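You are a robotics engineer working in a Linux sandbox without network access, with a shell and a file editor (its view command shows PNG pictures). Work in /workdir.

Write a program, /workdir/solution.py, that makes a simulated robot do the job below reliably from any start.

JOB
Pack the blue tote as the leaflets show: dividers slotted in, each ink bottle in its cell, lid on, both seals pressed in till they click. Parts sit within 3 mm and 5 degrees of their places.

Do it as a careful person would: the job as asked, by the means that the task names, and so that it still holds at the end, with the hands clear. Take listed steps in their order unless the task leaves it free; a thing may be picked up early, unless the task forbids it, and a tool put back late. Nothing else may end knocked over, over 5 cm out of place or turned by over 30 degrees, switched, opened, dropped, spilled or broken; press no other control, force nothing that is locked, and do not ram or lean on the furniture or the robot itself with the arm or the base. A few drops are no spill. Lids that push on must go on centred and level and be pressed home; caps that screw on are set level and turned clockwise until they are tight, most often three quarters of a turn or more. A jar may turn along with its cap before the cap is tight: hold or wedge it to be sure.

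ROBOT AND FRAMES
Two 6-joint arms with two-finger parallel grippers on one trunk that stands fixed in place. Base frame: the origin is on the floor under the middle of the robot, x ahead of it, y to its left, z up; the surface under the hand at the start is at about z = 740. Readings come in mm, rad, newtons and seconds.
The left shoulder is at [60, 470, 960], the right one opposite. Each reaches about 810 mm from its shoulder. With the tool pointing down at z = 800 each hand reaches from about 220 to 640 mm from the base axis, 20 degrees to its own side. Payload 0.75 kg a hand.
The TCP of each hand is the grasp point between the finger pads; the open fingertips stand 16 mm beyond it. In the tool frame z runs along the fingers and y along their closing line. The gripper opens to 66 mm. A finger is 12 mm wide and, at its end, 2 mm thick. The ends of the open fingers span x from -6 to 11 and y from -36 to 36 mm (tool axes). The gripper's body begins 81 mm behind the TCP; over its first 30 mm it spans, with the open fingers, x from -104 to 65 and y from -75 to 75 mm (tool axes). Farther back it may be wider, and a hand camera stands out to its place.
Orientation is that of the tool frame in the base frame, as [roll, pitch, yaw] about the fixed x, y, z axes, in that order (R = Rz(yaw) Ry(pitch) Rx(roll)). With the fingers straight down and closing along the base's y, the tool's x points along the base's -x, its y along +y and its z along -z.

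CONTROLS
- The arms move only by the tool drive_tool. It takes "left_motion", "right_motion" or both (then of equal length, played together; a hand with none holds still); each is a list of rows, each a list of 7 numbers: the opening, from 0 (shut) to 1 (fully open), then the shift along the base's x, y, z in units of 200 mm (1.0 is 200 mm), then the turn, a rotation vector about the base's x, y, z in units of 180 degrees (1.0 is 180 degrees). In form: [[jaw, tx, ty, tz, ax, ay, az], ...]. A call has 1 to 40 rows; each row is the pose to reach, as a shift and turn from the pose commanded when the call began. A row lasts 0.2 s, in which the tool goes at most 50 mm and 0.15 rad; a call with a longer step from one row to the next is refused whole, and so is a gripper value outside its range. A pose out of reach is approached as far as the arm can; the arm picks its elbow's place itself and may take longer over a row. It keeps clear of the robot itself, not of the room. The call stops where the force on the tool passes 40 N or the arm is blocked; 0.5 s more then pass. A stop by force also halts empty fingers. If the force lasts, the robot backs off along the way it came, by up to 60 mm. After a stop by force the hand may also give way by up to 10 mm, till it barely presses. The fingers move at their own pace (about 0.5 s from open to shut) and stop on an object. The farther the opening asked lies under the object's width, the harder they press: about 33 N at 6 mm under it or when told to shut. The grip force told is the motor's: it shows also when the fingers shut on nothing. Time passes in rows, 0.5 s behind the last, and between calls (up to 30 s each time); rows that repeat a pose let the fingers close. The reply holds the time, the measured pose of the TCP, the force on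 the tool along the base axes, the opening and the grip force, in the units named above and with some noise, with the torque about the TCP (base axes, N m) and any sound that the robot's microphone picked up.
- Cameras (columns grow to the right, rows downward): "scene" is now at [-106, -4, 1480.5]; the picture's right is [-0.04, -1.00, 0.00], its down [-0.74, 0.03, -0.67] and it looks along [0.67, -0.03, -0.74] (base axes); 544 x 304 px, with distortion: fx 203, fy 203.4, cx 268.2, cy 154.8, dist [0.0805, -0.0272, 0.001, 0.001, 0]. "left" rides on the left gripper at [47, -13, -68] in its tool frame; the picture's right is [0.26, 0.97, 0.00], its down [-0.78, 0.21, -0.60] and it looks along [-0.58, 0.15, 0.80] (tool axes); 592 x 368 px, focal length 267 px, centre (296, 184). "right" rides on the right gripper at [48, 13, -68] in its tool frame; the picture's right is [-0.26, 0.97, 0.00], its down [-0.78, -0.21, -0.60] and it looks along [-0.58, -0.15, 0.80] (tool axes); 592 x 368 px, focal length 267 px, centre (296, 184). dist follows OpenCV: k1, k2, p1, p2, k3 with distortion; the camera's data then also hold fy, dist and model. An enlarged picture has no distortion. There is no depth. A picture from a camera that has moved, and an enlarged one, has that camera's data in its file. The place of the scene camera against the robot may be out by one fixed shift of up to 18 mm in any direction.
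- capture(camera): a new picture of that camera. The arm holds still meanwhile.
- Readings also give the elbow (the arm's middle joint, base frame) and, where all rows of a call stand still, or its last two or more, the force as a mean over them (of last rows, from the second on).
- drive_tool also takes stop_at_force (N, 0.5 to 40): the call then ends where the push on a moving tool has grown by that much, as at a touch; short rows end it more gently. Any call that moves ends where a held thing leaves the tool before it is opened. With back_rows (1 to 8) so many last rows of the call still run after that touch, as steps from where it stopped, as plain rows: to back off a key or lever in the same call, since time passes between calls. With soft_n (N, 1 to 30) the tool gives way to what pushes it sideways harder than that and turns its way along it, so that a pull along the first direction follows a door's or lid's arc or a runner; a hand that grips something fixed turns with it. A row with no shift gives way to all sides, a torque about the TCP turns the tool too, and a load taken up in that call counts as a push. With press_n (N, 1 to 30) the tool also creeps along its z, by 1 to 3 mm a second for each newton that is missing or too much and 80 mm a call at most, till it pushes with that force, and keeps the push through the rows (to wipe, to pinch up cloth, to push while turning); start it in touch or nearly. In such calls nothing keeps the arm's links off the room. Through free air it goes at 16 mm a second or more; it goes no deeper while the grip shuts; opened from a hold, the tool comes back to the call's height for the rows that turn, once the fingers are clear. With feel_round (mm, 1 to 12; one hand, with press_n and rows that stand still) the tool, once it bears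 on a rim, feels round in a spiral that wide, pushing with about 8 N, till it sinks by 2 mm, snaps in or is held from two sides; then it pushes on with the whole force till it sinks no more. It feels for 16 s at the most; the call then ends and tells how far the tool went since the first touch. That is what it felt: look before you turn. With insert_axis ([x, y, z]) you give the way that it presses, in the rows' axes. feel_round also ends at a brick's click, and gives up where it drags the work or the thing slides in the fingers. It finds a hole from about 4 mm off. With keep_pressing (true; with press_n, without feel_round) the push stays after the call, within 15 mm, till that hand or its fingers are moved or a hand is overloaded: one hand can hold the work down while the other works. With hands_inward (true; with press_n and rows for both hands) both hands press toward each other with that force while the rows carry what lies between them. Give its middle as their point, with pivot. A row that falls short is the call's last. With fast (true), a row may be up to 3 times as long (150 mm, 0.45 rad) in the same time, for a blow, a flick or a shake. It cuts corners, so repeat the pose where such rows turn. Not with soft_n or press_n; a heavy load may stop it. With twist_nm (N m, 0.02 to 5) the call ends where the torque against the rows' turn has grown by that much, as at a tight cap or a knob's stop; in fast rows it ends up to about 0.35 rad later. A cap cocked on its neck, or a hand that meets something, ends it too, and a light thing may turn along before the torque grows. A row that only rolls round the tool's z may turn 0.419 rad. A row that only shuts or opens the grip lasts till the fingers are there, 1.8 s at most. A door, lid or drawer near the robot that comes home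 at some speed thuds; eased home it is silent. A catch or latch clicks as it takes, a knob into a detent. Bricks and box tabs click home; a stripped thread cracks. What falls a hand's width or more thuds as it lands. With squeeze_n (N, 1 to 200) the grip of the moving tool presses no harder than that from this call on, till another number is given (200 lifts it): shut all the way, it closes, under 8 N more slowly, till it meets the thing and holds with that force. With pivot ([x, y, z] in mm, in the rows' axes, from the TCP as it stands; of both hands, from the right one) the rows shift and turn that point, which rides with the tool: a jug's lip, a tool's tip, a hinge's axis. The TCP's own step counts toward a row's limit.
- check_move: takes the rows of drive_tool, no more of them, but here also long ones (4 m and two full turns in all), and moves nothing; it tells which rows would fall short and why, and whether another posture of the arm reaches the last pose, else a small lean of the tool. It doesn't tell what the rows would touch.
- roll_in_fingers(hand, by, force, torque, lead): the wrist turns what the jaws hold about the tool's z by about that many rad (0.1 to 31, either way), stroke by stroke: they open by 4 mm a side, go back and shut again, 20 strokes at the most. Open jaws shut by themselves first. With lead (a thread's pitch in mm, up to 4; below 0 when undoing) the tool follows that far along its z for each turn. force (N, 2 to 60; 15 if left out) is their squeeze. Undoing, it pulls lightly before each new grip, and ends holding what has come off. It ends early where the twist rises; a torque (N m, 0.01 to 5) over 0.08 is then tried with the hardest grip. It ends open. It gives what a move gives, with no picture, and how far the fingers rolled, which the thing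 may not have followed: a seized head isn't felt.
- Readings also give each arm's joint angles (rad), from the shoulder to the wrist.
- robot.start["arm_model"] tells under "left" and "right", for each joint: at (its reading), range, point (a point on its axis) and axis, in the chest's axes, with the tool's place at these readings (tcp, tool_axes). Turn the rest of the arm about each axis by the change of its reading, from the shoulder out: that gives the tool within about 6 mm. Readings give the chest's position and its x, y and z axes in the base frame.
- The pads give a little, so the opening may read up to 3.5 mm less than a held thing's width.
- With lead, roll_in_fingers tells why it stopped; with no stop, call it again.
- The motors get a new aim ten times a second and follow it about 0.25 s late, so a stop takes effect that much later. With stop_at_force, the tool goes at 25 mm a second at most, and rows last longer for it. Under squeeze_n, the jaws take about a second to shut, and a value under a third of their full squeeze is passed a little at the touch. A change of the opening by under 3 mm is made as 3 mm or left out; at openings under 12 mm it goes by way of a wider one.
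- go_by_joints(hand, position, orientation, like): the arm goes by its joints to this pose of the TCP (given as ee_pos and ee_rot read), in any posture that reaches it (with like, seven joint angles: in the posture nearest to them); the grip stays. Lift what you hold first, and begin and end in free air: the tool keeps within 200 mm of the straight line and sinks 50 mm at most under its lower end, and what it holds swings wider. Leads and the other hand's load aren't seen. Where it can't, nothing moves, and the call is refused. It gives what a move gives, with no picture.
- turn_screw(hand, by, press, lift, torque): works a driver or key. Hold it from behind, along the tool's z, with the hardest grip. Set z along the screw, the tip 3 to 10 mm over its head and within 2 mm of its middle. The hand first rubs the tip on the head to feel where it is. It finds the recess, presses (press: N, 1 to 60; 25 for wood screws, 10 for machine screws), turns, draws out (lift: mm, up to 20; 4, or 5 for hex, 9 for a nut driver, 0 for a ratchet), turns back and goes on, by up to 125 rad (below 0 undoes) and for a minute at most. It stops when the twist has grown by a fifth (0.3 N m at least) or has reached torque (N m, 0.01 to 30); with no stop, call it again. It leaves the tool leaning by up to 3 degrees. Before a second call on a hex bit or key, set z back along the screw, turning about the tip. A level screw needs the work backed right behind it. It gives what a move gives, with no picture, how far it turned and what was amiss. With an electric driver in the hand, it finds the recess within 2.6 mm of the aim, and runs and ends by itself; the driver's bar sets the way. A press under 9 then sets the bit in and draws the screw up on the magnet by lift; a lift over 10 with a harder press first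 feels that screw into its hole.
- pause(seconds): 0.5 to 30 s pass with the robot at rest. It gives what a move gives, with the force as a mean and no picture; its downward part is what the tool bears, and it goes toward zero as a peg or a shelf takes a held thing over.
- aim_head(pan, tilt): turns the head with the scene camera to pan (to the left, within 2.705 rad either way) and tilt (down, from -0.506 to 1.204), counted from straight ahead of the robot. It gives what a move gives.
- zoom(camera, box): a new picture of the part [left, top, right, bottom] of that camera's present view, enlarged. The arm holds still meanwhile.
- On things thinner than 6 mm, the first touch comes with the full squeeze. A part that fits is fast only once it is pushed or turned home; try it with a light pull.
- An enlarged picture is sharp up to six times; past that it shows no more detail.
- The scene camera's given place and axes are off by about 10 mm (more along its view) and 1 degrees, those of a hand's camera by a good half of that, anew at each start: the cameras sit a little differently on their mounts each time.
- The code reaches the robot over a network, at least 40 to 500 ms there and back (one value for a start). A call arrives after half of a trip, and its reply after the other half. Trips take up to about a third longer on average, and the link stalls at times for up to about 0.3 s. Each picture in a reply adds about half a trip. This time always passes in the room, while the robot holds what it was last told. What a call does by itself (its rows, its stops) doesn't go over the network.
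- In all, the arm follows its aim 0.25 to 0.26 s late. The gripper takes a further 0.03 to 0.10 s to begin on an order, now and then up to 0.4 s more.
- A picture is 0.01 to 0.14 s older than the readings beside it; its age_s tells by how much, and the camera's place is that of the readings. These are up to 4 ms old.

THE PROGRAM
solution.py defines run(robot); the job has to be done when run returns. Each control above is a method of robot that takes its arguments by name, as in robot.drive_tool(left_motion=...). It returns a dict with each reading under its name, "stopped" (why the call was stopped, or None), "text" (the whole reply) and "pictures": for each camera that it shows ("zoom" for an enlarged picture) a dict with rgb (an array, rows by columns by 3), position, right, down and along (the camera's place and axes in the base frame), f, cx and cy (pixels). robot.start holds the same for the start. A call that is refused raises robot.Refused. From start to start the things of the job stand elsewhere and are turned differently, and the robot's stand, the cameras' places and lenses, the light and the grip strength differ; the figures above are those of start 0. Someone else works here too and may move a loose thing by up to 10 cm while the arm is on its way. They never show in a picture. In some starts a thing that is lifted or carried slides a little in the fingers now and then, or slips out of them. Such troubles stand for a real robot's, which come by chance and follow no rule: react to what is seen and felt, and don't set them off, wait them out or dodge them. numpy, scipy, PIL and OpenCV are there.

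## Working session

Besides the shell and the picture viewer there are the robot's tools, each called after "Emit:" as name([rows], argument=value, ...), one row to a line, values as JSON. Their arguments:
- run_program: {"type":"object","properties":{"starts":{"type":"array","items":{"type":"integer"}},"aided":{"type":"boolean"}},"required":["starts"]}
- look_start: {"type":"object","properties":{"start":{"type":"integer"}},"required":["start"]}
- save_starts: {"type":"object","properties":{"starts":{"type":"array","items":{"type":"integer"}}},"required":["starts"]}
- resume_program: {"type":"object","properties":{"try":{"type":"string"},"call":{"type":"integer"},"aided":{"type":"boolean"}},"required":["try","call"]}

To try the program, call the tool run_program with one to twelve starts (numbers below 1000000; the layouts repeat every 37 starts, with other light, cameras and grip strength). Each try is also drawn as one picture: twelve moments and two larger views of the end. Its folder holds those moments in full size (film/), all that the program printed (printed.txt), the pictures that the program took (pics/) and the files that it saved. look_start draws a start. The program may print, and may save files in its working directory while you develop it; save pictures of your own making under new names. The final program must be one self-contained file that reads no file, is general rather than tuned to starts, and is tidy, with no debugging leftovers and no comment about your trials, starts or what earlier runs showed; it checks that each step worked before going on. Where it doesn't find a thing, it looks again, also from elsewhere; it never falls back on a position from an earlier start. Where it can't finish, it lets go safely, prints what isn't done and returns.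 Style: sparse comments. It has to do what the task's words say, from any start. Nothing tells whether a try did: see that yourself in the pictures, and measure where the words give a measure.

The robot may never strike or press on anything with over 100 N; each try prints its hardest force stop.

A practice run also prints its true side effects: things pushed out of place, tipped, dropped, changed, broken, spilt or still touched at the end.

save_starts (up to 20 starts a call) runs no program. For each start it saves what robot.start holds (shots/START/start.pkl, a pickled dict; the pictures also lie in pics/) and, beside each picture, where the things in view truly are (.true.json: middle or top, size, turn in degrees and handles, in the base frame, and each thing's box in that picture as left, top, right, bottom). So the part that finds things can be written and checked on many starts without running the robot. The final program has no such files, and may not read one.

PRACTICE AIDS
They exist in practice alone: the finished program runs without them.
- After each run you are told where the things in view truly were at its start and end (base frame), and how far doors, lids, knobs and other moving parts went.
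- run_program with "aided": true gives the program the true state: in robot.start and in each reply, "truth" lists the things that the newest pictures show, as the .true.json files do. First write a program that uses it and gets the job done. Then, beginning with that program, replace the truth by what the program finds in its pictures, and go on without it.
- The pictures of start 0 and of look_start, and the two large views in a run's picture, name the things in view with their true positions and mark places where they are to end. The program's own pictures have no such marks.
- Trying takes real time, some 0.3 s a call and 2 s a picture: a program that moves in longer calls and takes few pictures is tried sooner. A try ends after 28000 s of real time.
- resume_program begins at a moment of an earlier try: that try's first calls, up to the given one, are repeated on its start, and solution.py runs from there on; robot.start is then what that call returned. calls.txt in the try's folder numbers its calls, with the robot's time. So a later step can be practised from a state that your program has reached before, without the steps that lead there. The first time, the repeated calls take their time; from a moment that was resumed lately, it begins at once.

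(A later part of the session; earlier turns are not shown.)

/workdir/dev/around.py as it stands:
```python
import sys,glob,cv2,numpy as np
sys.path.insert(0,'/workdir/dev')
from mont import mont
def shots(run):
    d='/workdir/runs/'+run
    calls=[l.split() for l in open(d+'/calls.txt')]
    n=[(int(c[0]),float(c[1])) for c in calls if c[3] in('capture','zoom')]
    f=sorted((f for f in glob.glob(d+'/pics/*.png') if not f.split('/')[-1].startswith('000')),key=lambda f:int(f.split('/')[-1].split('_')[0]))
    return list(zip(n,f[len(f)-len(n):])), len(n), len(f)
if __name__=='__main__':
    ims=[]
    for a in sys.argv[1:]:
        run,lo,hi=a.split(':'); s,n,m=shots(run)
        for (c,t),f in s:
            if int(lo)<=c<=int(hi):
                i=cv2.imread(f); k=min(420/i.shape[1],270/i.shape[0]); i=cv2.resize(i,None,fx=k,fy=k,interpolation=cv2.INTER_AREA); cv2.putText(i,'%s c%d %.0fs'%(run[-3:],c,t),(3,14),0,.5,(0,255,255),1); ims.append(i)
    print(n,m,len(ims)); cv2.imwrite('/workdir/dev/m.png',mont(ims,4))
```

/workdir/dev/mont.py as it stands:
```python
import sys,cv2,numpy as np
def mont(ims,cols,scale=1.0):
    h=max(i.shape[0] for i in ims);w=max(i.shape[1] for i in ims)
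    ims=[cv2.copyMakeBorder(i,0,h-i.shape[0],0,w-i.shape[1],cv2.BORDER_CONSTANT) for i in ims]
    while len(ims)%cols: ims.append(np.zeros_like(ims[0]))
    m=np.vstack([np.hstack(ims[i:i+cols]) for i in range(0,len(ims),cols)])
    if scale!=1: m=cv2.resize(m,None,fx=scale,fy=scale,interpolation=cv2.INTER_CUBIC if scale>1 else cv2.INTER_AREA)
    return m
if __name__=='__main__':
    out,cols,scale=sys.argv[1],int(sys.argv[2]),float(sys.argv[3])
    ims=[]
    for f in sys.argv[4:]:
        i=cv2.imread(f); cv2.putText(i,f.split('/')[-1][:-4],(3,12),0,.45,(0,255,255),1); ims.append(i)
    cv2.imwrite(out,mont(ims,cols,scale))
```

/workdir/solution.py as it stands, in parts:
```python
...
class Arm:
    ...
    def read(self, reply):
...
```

View /tmp/h.png

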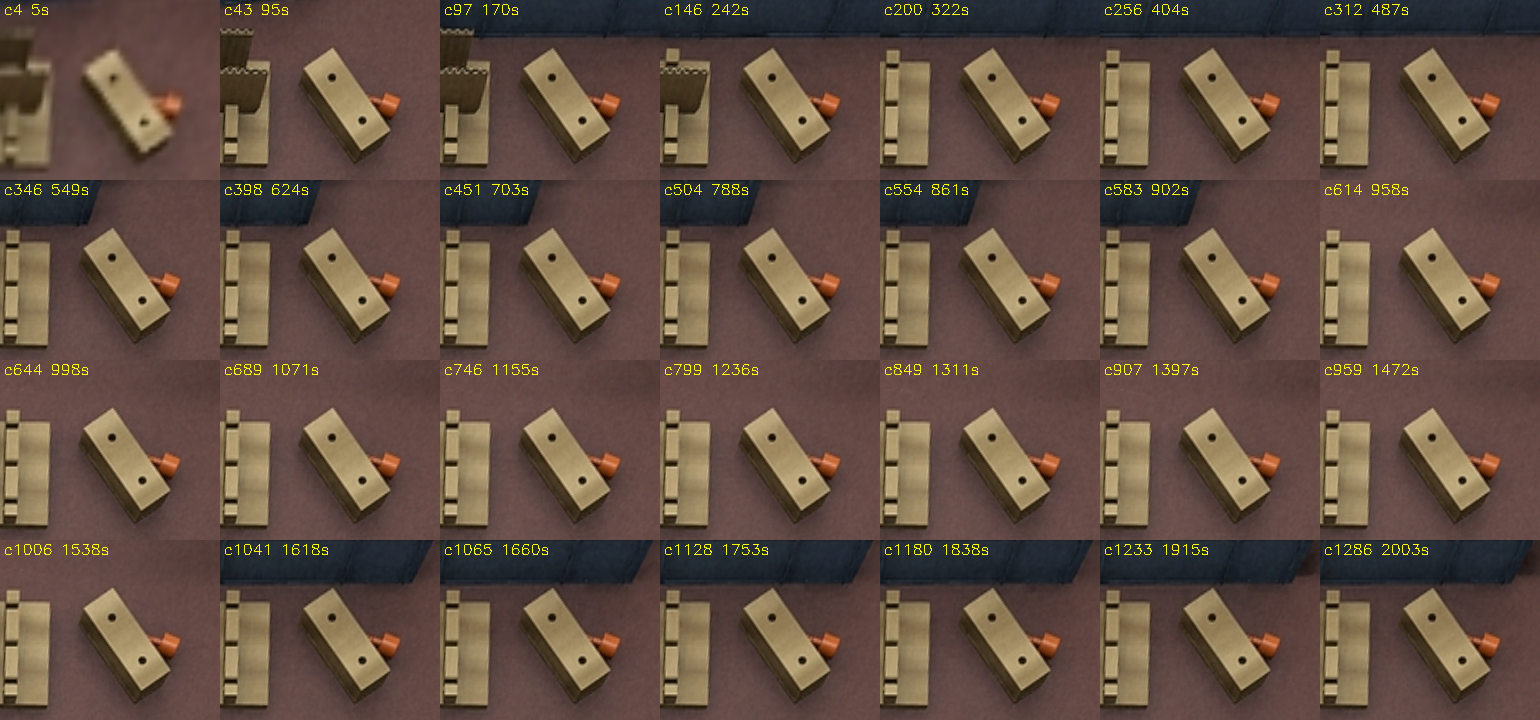

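View /workdir/runs/047_start586/film.png

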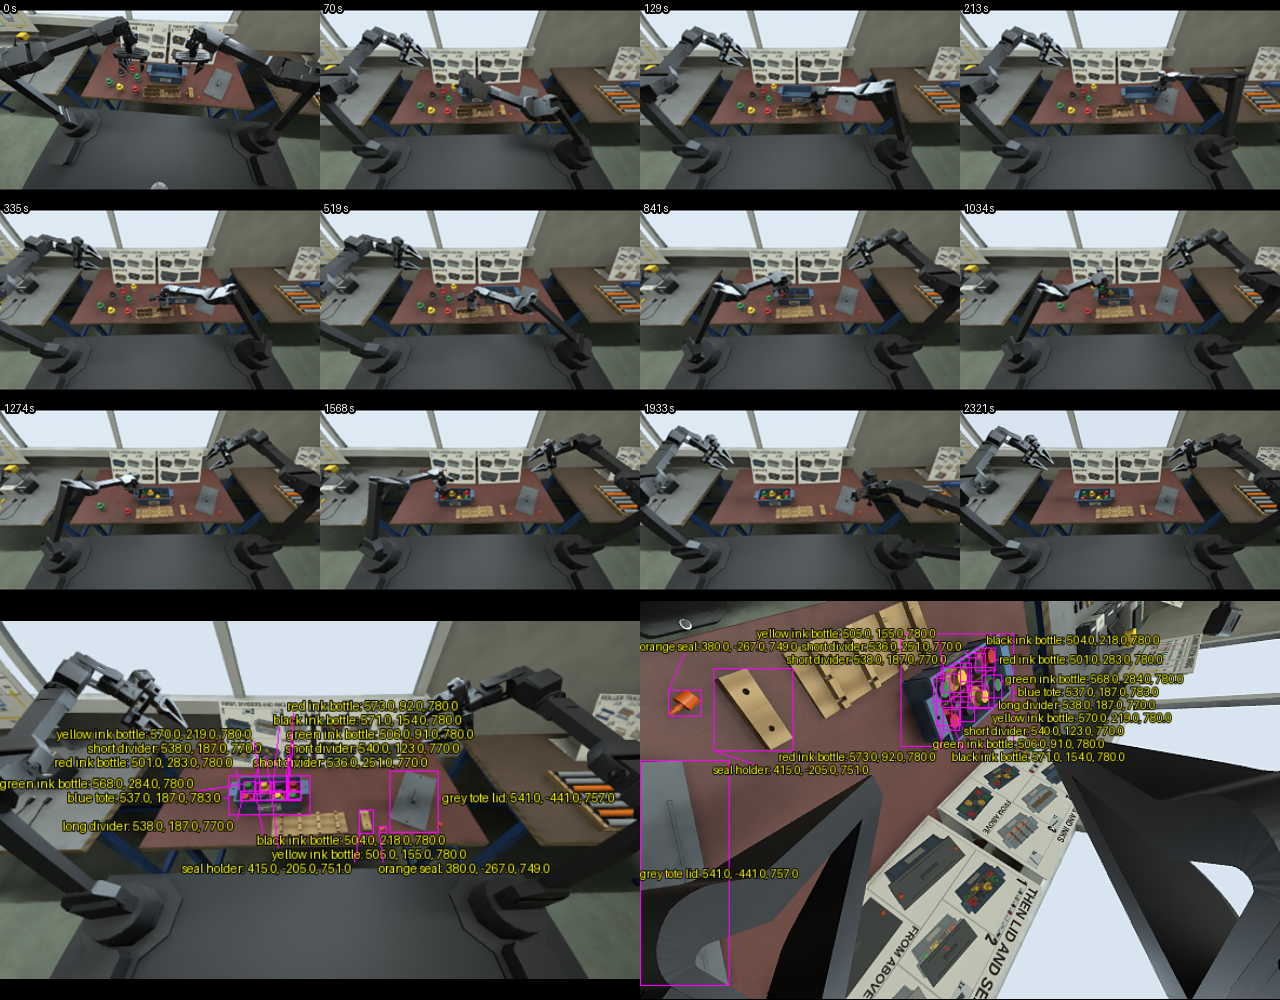

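```bash
cd /workdir && sleep 45; cut -c1-200 /tmp/meas.txt; sed -n 965,995p runs/047_start586/calls.txt | awk '{printf "%s:%s:%s ",$1,$2,$4}'; python dev/around.py 047_start586:950:1003; cp dev/m.png /tmp/586.png
```

```text
047_start579 t=1365 views 1 tote [536.  35.] g1.6 g1.0 y2.3 y0.6 b0.6 b0.4 r1.4 r0.4 | moved after 25 | dividers t=534 2.9(z-2.6) 1.6(z-1.3) 1.7(z-1.6) 1.8(z-1.3)
047_start580 t=1736 views 2 tote [564. -47.] g1.4 g1.2 y1.3 y0.5 b1.6 b1.6 r1.1 r2.0 | moved after 25 | dividers t=533 0.8(z+0.6) 3.4(z+0.3) 2.3(z-0.4) 2.8(z-0.1)
047_start581 t=1838 views 2 tote [ 510. -150.] g0.6 g0.7 y1.2 y0.8 b0.8 b0.4 r1.4 r1.9 | moved after 24 | dividers t=488 1.8(z+0.6) 2.8(z+0.2) 3.5(z+0.6) 3.1(z-0.0)
047_start582 t=2805 views 1 tote [532. -86.] g0.7 g1.2 y0.8 y0.3 b1.4 b1.6 r1.0 r0.5 | moved after 24 | dividers t=522 0.6(z+0.3) 2.5(z+0.7) 3.7(z+0.1) 2.9(z+0.3)
047_start583 t=1546 views 1 tote [ 505. -112.] g1.1 g1.0 y2.1 y0.6 b1.4 b0.6 r0.5 r2.2 | moved after 23 | dividers t=537 1.4(z+0.8) 1.6(z-1.6) 0.4(z-0.4) 1.2(z-1.1)
047_start584 t=1349 views 2 tote [511.  -4.] g1.1 g1.6 y1.4 y1.4 b0.7 b1.4 r1.2 r1.9 | moved after 23 | dividers t=520 1.4(z+0.4) 3.7(z+0.9) 3.3(z+0.7) 3.2(z+0.8)
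047_start585 t=1425 views 1 tote [460.  62.] g1.0 g0.3 y1.3 y0.9 b1.3 b0.4 r1.6 r0.8 | moved after 22 | dividers t=540 0.9(z-0.8) 0.3(z-0.2) 0.8(z-0.7) 1.3(z-1.2)
047_start586 t=2319 views 2 tote [547. 192.] g1.2 g1.4 y2.0 y0.8 b1.8 b1.1 r0.6 r1.2 | moved after 53 | dividers t=575 0.8(z+0.3) 3.3(z+0.2) 3.3(z+0.4) 3.3(z+0.1)
047_start587 t=1218 views 2 tote [458.  86.] g0.9 g1.3 y1.9 y0.8 b0.6 b1.7 r1.0 r0.8 | moved after 22 | dividers t=555 1.1(z+0.1) 2.9(z+0.7) 2.1(z+0.3) 3.6(z-1.9)
965:1656.7:drive_tool 966:1656.9:zoom 967:1657.2:zoom 968:1657.6:zoom 969:1658.1:zoom 970:1658.5:zoom 971:1658.8:zoom 972:1659.1:zoom 973:1664.2:drive_tool 974:1664.4:zoom 975:1666.7:drive_tool 976:1666.9:capture 977:1667.2:zoom 978:1668.8:drive_tool 979:1671.5:drive_tool 980:1673.0:drive_tool 981:1674.7:drive_tool 982:1676.6:drive_tool 983:1678.1:drive_tool 984:1680.3:drive_tool 985:1682.7:drive_tool 986:1684.4:drive_tool 987:1686.1:drive_tool 988:1687.8:drive_tool 989:1688.7:go_by_joints 990:1692.7:drive_tool 991:1694.4:drive_tool 992:1694.6:zoom 993:1694.9:zoom 994:1695.3:zoom 995:1695.9:zoom 527 527 24
```

View /tmp/586.png

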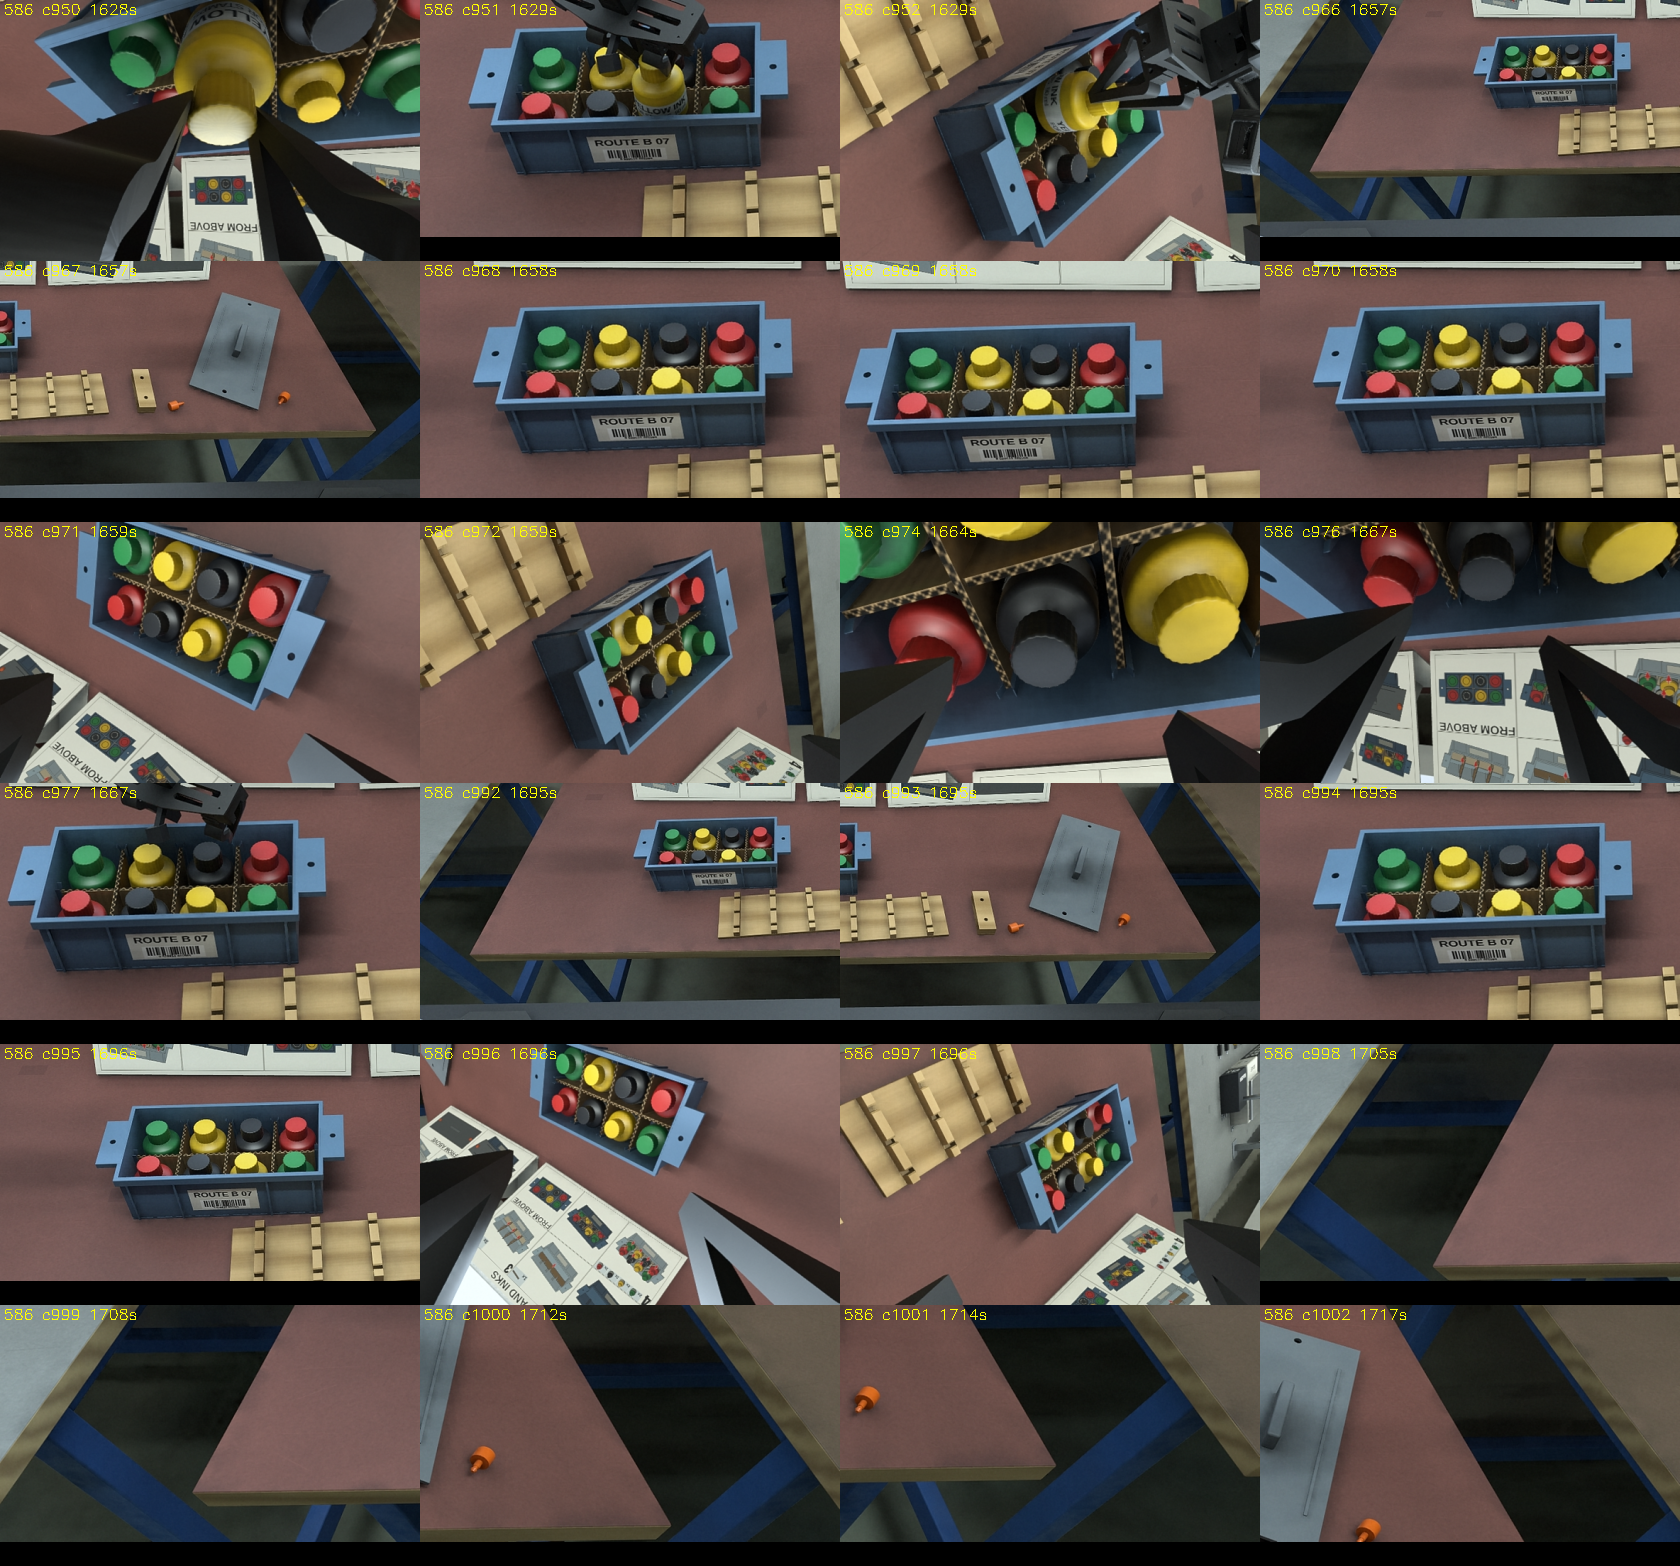

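```bash
cd /workdir; cmp solution.py bak/v17_clean.py && echo same; wc -l solution.py; python3 -c "import ast;ast.parse(open('solution.py').read());print('parses')"; grep -nE "open\(|truth|pickle|imwrite|\.save\(|start [0-9]|np\.load" solution.py | head; echo ---; cat /tmp/meas.txt | cut -c1-260
```

```text
same
2053 solution.py
parses
---
047_start579 t=1365 views 1 tote [536.  35.] g1.6 g1.0 y2.3 y0.6 b0.6 b0.4 r1.4 r0.4 | moved after 25 | dividers t=534 2.9(z-2.6) 1.6(z-1.3) 1.7(z-1.6) 1.8(z-1.3)
047_start580 t=1736 views 2 tote [564. -47.] g1.4 g1.2 y1.3 y0.5 b1.6 b1.6 r1.1 r2.0 | moved after 25 | dividers t=533 0.8(z+0.6) 3.4(z+0.3) 2.3(z-0.4) 2.8(z-0.1)
047_start581 t=1838 views 2 tote [ 510. -150.] g0.6 g0.7 y1.2 y0.8 b0.8 b0.4 r1.4 r1.9 | moved after 24 | dividers t=488 1.8(z+0.6) 2.8(z+0.2) 3.5(z+0.6) 3.1(z-0.0)
047_start582 t=2805 views 1 tote [532. -86.] g0.7 g1.2 y0.8 y0.3 b1.4 b1.6 r1.0 r0.5 | moved after 24 | dividers t=522 0.6(z+0.3) 2.5(z+0.7) 3.7(z+0.1) 2.9(z+0.3)
047_start583 t=1546 views 1 tote [ 505. -112.] g1.1 g1.0 y2.1 y0.6 b1.4 b0.6 r0.5 r2.2 | moved after 23 | dividers t=537 1.4(z+0.8) 1.6(z-1.6) 0.4(z-0.4) 1.2(z-1.1)
047_start584 t=1349 views 2 tote [511.  -4.] g1.1 g1.6 y1.4 y1.4 b0.7 b1.4 r1.2 r1.9 | moved after 23 | dividers t=520 1.4(z+0.4) 3.7(z+0.9) 3.3(z+0.7) 3.2(z+0.8)
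047_start585 t=1425 views 1 tote [460.  62.] g1.0 g0.3 y1.3 y0.9 b1.3 b0.4 r1.6 r0.8 | moved after 22 | dividers t=540 0.9(z-0.8) 0.3(z-0.2) 0.8(z-0.7) 1.3(z-1.2)
047_start586 t=2319 views 2 tote [547. 192.] g1.2 g1.4 y2.0 y0.8 b1.8 b1.1 r0.6 r1.2 | moved after 53 | dividers t=575 0.8(z+0.3) 3.3(z+0.2) 3.3(z+0.4) 3.3(z+0.1)
047_start587 t=1218 views 2 tote [458.  86.] g0.9 g1.3 y1.9 y0.8 b0.6 b1.7 r1.0 r0.8 | moved after 22 | dividers t=555 1.1(z+0.1) 2.9(z+0.7) 2.1(z+0.3) 3.6(z-1.9)
047_start588 t=1243 views 2 tote [486.  47.] g0.8 g0.9 y1.3 y0.7 b0.8 b0.3 r1.1 r0.9 | moved after 22 | dividers t=592 0.6(z+0.6) 0.3(z+0.2) 1.9(z-1.7) 2.3(z-0.1)
047_start604 t=1159 views 2 tote [515.  82.] g1.2 g1.6 y0.7 y0.5 b0.4 b0.4 r0.6 r0.6 | moved after 23 | dividers t=457 2.3(z-2.3) 0.6(z+0.3) 0.5(z+0.3) 3.4(z-1.1)
047_start606 t=1348 views 2 tote [472.  58.] g0.8 g0.9 y0.8 y1.5 b0.9 b1.3 r1.5 r1.2 | moved after 23 | dividers t=429 2.7(z-2.7) 3.2(z+0.4) 3.5(z+0.5) 2.9(z-0.1)
```

```bash
cd /workdir; ls -t *.py */*.py /tmp/*.py 2>/dev/null | head -30; echo; grep -ln "moved after" *.py */*.py /tmp/*.py 2>/dev/null; echo; for f in $(grep -ln "moved after" *.py */*.py /tmp/*.py 2>/dev/null); do echo "== $f"; cat $f; done
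```

```text
dev/holder.py
bak/v17_clean.py
solution.py
dev/prog.py
/tmp/t8.py
/tmp/t7.py
/tmp/t6.py
src/f_room.py
/tmp/t5.py
/tmp/t4.py
dev/x_6.py
bak/v16_clean.py
/tmp/t3.py
/tmp/t2.py
/tmp/t1.py
dev/over.py
dev/measure.py
dev/around.py
/tmp/t15.py
dev/bystanders.py
/tmp/t14.py
src/g_work.py
/tmp/t13.py
/tmp/t12.py
/tmp/t11.py
src/e_plan.py
/tmp/t10.py
/tmp/t9.py
src/a_base.py
src/b_arm.py

dev/measure.py

== dev/measure.py
"""offsets of the packed parts, from the last three-camera look at the open tote (any run)"""
import sys; sys.path.insert(0,'/workdir/dev')
from draw import *
from around import shots
def view_of(f):
    p=json.load(open(f[:-3]+'json')); p['rgb']=cv2.imread(f)[:,:,::-1]
    pos=np.array(p['position']); name='scene' if pos[2]>1400 else 'left' if pos[1]>0 else 'right'
    return View(p,name)
def cast_of(d,name,S):
    for (c,t),f in S:
        v=view_of(f)
        if v.camera==name:
            P=MAP[40:240:5,130:630:5].reshape(-1,3); P=P[v.inside(v.project(P))]
            if len(P)<800: continue
            rgb=lookup(cv2.blur(v.rgb,(3,3)),v.project(P)[None])[0]; hue=chroma(rgb); m=TABLE_HUE
            for w in (.25,.15,.1,.08):
                b=np.linalg.norm(hue-m,axis=1)<w; m=np.median(hue[b],0) if b.any() else m
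            if b.mean()>.3: return (m-TABLE_HUE).astype(np.float32),np.median(rgb[b,0])
def tote_in(v,yaws=(90,82,98,74,106)):
    ray=v.pose[:3,:3]@np.r_[(v.size/2-v.centre)/v.f,1]; p=v.pose[:3,3]+ray*(790-v.pose[2,3])/ray[2]
    best=None
    for y in yaws:
        T=flat(p[0],p[1],y*DEG)
        f=Fit(TOTE,T,moved(spread(10,10,10,2,2,4),pose(-TOTE.middle)),[v])
        f=Fit(TOTE,f.pose,moved(spread(6,6,10,2,2,2),pose(-TOTE.middle)),[v])
        if best is None or f.score>best.score: best=f
        if best.share>.9: break
    return best
ims=[]
for d in sorted(glob.glob('/workdir/runs/%s*'%sys.argv[1])):
    run=d.split('/')[-1]; S,_,_=shots(run); casts={n:cast_of(d,n,S) for n in ('scene','left','right')}
    names=[]
    for (c,t),f in S:
        pos=json.load(open(f[:-3]+'json'))['position']; names.append(('scene' if pos[2]>1400 else 'left' if pos[1]>0 else 'right',f.endswith('zoom.png')))
    idx=[i for i in range(len(S)-2) if names[i:i+3]==[('scene',True),('left',True),('right',True)] and S[i+2][0][0]==S[i][0][0]+2]
    for i in idx[::-1]:
        vs=[view_of(S[k][1]) for k in (i,i+1,i+2)]
        for v in vs: v.cast,v.level=casts[v.camera]
        h,w=vs[0].rgb.shape[:2]
        if vs[0].member('green').__gt__(.6).mean()<.002 or vs[0].member('yellow').__gt__(.6).mean()<.002: continue
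        f0=tote_in(vs[0])
        T=flat(f0.pose[0,3],f0.pose[1,3],yaw_of(f0.pose))
        vs[0].pose=T@inv(f0.pose)@vs[0].pose
        parts=[Thing(sh,T@at) for st,sh,at in PLACES if st<3]; tote=Thing(TOTE,T)
        vs[0].bodies=[(t,t.shape,t.pose) for t in parts+[tote]]
        if not np.nanmin([Room.coverage(t,t.pose,vs[:1]) for t in parts if t.shape in BOTTLES and t.shape.colour!='black'])>.25: continue
        good=[vs[0]]
        for v in vs[1:]:
            f=tote_in(v,[yaw_of(T)/DEG+a for a in (0,5,-5)])
            if f.share>.7: v.pose=T@inv(f.pose)@v.pose; v.bodies=vs[0].bodies; good.append(v)
        out=[];fs=[]
        for t in parts[4:]:
            m=t.shape.middle; f=Fit(t.shape,t.pose,moved(spread(2,2,1,.5,.5,.5),pose(-m)),good,t); e=gap(t.pose@pose(m),f.pose@pose(m)); f.but=t; fs.append(f)
            out.append('%s%.1f%s'%(t.name[0],norm(e[:3]),'' if f.share>.5 else '?%.2f'%f.share))
        last=[k for k in idx if k>=i][-1]; a=view_of(S[last][1]); b=view_of(S[i][1])
        hit=lambda v,z:(lambda ray:v.told[:3,3]+ray*(z-v.told[2,3])/ray[2])(v.told[:3,:3]@np.r_[(v.size/2-v.centre)/v.f,1])
        out.append('| moved after %.0f |'%norm((hit(a,837)-hit(b,783))[:2]))
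        for j in idx:
            ws=[view_of(S[k][1]) for k in (j,j+1,j+2)]
            for v in ws: v.cast,v.level=casts[v.camera]
            f0=tote_in(ws[0]); U=flat(f0.pose[0,3],f0.pose[1,3],yaw_of(f0.pose)); ws[0].pose=U@inv(f0.pose)@ws[0].pose
            ds=[Thing(sh,U@at) for st,sh,at in PLACES if st<2]; ws[0].bodies=[(t,t.shape,t.pose) for t in ds+[Thing(TOTE,U)]]
            if not np.nanmin([Room.coverage(t,t.pose,ws[:1]) for t in ds])>.45: continue
            g=[ws[0]]
            for v in ws[1:]:
                f=tote_in(v,[yaw_of(U)/DEG+a for a in (0,5,-5)])
                if f.share>.7: v.pose=U@inv(f.pose)@v.pose; v.bodies=ws[0].bodies; g.append(v)
            fs=[Fit(t.shape,t.pose,moved(spread(1,1,3,.5,1,.5),pose(-t.shape.middle)),g,t) for t in ds]
            if min(f.share for f in fs)<.55: continue
            out.append('dividers t=%d'%S[j][0][1])
            for t,f in zip(ds,fs):
                e=gap(t.pose@pose(t.shape.middle),f.pose@pose(t.shape.middle)); out.append('%.1f(z%+.1f)'%(norm(e[:3]),e[2]))
            break
        print(run,'t=%d'%S[i][0][1],'views',len(good),'tote',T[:2,3].round(),' '.join(out),flush=True)
        im=draw(vs[0],[],1,title=run); ims.append(cv2.resize(im,(420,int(420*im.shape[0]/im.shape[1])),interpolation=cv2.INTER_AREA)); break
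    else: print(run,'no view')
show(ims,4)
```

```bash
cd /workdir; ls; d=$(find . -maxdepth 3 -type d -name '047_start584' | head -1); echo $d; ls $d; ls $d/film; tail -40 $d/printed.txt
```

```text
__pycache__
bak
dev
pics
runs
shots
solution.py
src
start0
./runs/047_start584
calls.txt
film
film.png
pics
printed.txt
solution.py
00_0s.png
01_54s.png
02_100s.png
03_182s.png
04_262s.png
05_411s.png
06_566s.png
07_818s.png
08_961s.png
09_1189s.png
10_1391s.png
11_1668s.png
the tote is packed and sealed
```

```bash
cd /workdir; echo; ls runs | tail -30; ls runs/047_start586 runs/047_start586/film; ls runs/047_start586/pics | tail -8; find runs -name '*true*' | sed 's#/[^/]*$##' | sort | uniq -c | tail
```

```text
044_start563
044_start564
044_start565
044_start566
045_start567
045_start568
045_start569
045_start570
045_start571
045_start572
045_start573
045_start574
045_start575
045_start576
045_start577
045_start578
046_start567
046_start569
047_start579
047_start580
047_start581
047_start582
047_start583
047_start584
047_start585
047_start586
047_start587
047_start588
047_start604
047_start606
runs/047_start586:
calls.txt
film
film.png
pics
printed.txt
solution.py

runs/047_start586/film:
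00_0s.png
01_70s.png
02_129s.png
03_213s.png
04_335s.png
05_519s.png
06_841s.png
07_1034s.png
08_1274s.png
09_1568s.png
10_1933s.png
11_2321s.png
989_zoom.json
989_zoom.png
991_zoom.json
991_zoom.png
993_left.json
993_left.png
994_zoom.json
994_zoom.png
```

```bash
cd /workdir; wc -l src/*; grep -n -E "PLACES|^TOTE|^LONG|^CROSS|^SHORT|DIVIDER" solution.py | head -50; sed -n "$(grep -n '^TOTE' solution.py | head -1 | cut -d: -f1),+70p" solution.py
```

```text
   200 src/a_base.py
   145 src/b_arm.py
   193 src/c_shapes.py
   268 src/d_see.py
   426 src/e_plan.py
   481 src/f_room.py
   340 src/g_work.py
  2053 total
482:TOTE = Shape("tote", "blue",
516:LONG = divider("long divider", 125, [], [(x + d, z) for x in (PITCH, 0, -PITCH)
518:SHORT = divider("short divider", 61, [(-4.5, 0), (-2.4, 3), (-2.4, 27), (2.4, 27), (2.4, 3), (4.5, 0)], [])
519:DIVIDERS = (LONG, SHORT)
724:    if thing.shape in DIVIDERS:
820:PLACES = [(step, shape, at) for step, places in enumerate(STEPS) for shape, at in places]
903:    elif shape in DIVIDERS:
989:    step, shape, at = PLACES[k]
991:    inside = [Thing(s, T @ a) for i, (n, s, a) in enumerate(PLACES) if n <= step and i != k]
998:    step, shape, at = PLACES[k]
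1021:        self.todo = [k for k in range(len(PLACES)) if all(t.place != k for t in things)]
1022:        self.now = [k for k in self.todo if PLACES[k][0] == PLACES[self.todo[0]][0]]
1105:        P = apply(inv(self.tote.pose @ PLACES[k][2]) @ thing.pose, thing.shape.core)[:, :2]
1106:        return (np.abs(P) < PLACES[k][1].corners.max(0)[:2] + 3).all(1).mean() > 0.15
1110:        relief = self.relief(self.tote.pose @ np.array([PLACES[k][2] for k in self.now]), [])
1111:        targets = {k: Access(PLACES[k][1], [self.tote.pose @ PLACES[k][2]], lift_of(PLACES[k][1]), True).crowd(relief) for k in self.now}
1113:                 if t.shape is PLACES[k][1] and not any(self.blocks(s, k) for s in self.strays if s is not t)]
1119:            if self.source(t).table().min() + target.table().min() + REGRASP < bound and t.shape not in DIVIDERS:
1122:            if not best and t.shape not in DIVIDERS and self.source(t).table().min() > 3:
1140:        for (step, shape), places in itertools.groupby(self.todo, lambda k: PLACES[k][:2]):
1158:        for stage in range(2, STAGE[PLACES[self.now[0]][0]], -1):
1160:        return np.where(doable, cost + stages[STAGE[PLACES[self.now[0]][0]]], np.inf)
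1176:        picks = {t: self.picks(t) for t in others if t in self.loose and t.shape not in DIVIDERS}
1181:        cost[1:] += DRAG + sum(0.4 if t.shape in DIVIDERS else 2 for t in self.things if t.place is not None) + way[1:] / 200
1204:            onward = np.min([placing(k, path[-1][None])[0] for k in range(len(PLACES)) if PLACES[k][1] is t.shape], 0)
1223:        if self.begun and self.begun.thing.shape not in DIVIDERS:
1226:            return self.pack() or self.strays[0].shape not in DIVIDERS and self.unload(self.strays[0]) or self.shift(left + [self.tote.pose])
1230:        if not move and (self.begun or any(len(self.picks(t)[0]) for t in self.loose for k in self.now if t.shape is PLACES[k][1])):
1868:        if thing.shape not in DIVIDERS:
1881:        if thing.shape in DIVIDERS and self.entered(arm, goal, error) and self.lower(arm, goal, mark, error):
1915:            T, middle, slotted = thing.pose, thing.shape.middle, thing.shape in DIVIDERS
1997:        due = [PLACES[k][1] for k in Planner(self.things, self.table).now] if stuck else []
2017:        return [shape for k, (step, shape, at) in enumerate(PLACES) if all(t.place != k for t in self.things)]
TOTE = Shape("tote", "blue",
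             [block((-132, 132), (-68, 68), (0, FLOOR))]
             + [block((-134, 134), (64 * s, 70 * s), (0, RIM)) for s in (1, -1)]
             + [block((128 * s, 134 * s), (-70, 70), (0, RIM)) for s in (1, -1)]
             + [block((134 * s, 162 * s), (-40, 40), (RIM - 8, RIM)) for s in (1, -1)],
             [frame(128, 64, RIM, -1)]
             + [stroke((-134, 70 * s, RIM), (134, 70 * s, RIM), s * Y) for s in (1, -1)]
             + [stroke((162 * s, -40, RIM), (162 * s, 40, RIM), s * X) for s in (1, -1)]
             + [stroke((136 * s, 40 * t, RIM), (162 * s, 40 * t, RIM), t * Y) for s, t in SIGNS]
             + [stroke((134 * s, 42 * t, RIM), (134 * s, 70 * t, RIM), s * X) for s, t in SIGNS])

BODY = [(25, 0), (26, 1.2), (26, 44), (24.6, 47), (20, 50), (13, 53.5)]
CAP = [(15, 53.3), (15, 72.6)]
LABEL = [np.c_[ring(26.35, z, n=48)[:, :6], [way * Z] * 48] for z, way in ((11.3, -1), (31.9, 1))]
BOTTLE = {c: Shape(c + " bottle", c, [lathe(BODY), lathe(CAP)], profiles=[BODY, CAP], label=LABEL)
          for c in ("green", "yellow", "black", "red")}
BOTTLES = tuple(BOTTLE.values())
HEAD, STEM = [(9, 16), (9, 30.4), (7.6, 32)], [(1.5, 0), (3, 3), (3, 16)]
SEAL = Shape("seal", "orange", [lathe(HEAD), lathe(STEM)], profiles=[HEAD, STEM], step=1.2)
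LID = Shape("lid", "grey", [block((-162, 162), (-70, 70), (6, 10)), block((-45, 45), (-7.3, 7.3), (10, 34)),
                            block((-127, 127), (-63, 63), (0, 6))],
            [frame(44.5, 6.3, 33), ring(4.2, 10, HOLE, -1, 12), ring(4.2, 10, -HOLE, -1, 12)], [slab(162, 70, 6, 10)])
RACK = Shape("rack", "card", [block((-150, 150), (-50, 50), (0, 8))]
             + [block((x - 6, x + 6), (-48, 48), (8, 20)) for x in (-113, -39, 39, 113)],
             [frame(150, 50, 8)], [row for row in slab(150, 50, 0, 8) if row[2] < 1])
HOLDER = Shape("holder", "card", [block((-48, 48), (-17, 17), (0, 22))], plates=[slab(48, 17, 0, 22, 3)])


def divider(name, half, bottom, top):
    corners = [(-half, 8), (3 - half, 0), *bottom, (half - 3, 0), (half, 8), (half, 52), *top, (-half, 52)]
    solid = Solid([(x, y, z) for x, z in corners for y in (-2, 2)])
    return Shape(name, "card", [solid], plates=[rims([(x, 0, z) for x, z in corners], -2 * Y, 3)])


LONG = divider("long divider", 125, [], [(x + d, z) for x in (PITCH, 0, -PITCH)
                                         for d, z in ((4, 52), (2.4, 49), (2.4, 26), (-2.4, 26), (-2.4, 49), (-4, 52))])
SHORT = divider("short divider", 61, [(-4.5, 0), (-2.4, 3), (-2.4, 27), (2.4, 27), (2.4, 3), (4.5, 0)], [])
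DIVIDERS = (LONG, SHORT)
TRUNK = Shape("trunk", None, [block((-300, 177), (-640, 640), (700, 838))])

FINGER = [(x, y, z) for xs, ys, z in (((-2, 8), (0, 1.5), 15.5), ((-21.5, 18), (0, 25), -40)) for x in xs for y in ys]
KNUCKLE = [(x, y, z) for xs, ys, z in (((-20, 18), (0, 23), -35), ((-26, 28), (0, 28), -48), ((-28, 28), (0, 30), -81))
           for x in xs for y in ys]
HOUSING = [block((-30, 30), (-75, 75), (-111, -81)), block((-104, -30), (-24, 24), (-135, -81)),
           block((-35, 35), (-35, 35), (-200, -111)), block((30, 66), (-26, 26), (-100, -68))]


@functools.lru_cache(None)
def gripper(opening, fingers_only=False):
    solids, edges = [] if fingers_only else list(HOUSING), []
    for s in (1, -1):
        place = lambda p: (p[0], s * (opening / 2 + p[1]), p[2])
        solids += [Solid([place(p) for p in part]) for part in (FINGER, KNUCKLE)]
        edges += [stroke(place((8.44, 2.33, 14)), place((13.63, 13.93, -12)), s * Y, 1.5),
                  stroke(place((-1, 0, 15.5)), place((7, 0, 15.5)), Z, 1.0),
                  stroke(place((-2.49, 0.14, 13)), place((-14.46, 3.49, -20)), -s * Y, 1.5)]
    return Shape("gripper", None, solids, edges)


# ---------------------------------------------------------------- pictures

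# Each colour is a stretch in (log red/green, log blue/green), with its width.
HUES = {"table": ((0.24, -0.05), (0.40, -0.12), 0.10), "red": ((0.62, -0.05), (1.7, -0.2), 0.16),
        "orange": ((0.6, -0.42), (1.0, -1.6), 0.19), "card": ((0.11, -0.28), (0.33, -0.68), 0.15),
        "yellow": ((0.05, -0.5), (0.3, -2.0), 0.17), "green": ((-0.35, -0.22), (-1.3, -0.8), 0.19),
        "blue": ((-0.15, 0.09), (-0.5, 0.32), 0.13), "grey": ((0.02, 0.0), (-0.08, 0.02), 0.11)}
TABLE_HUE = np.array([0.30, -0.08])


def chroma(rgb):
    level = np.log(np.asarray(rgb, np.float32) + 6)
```

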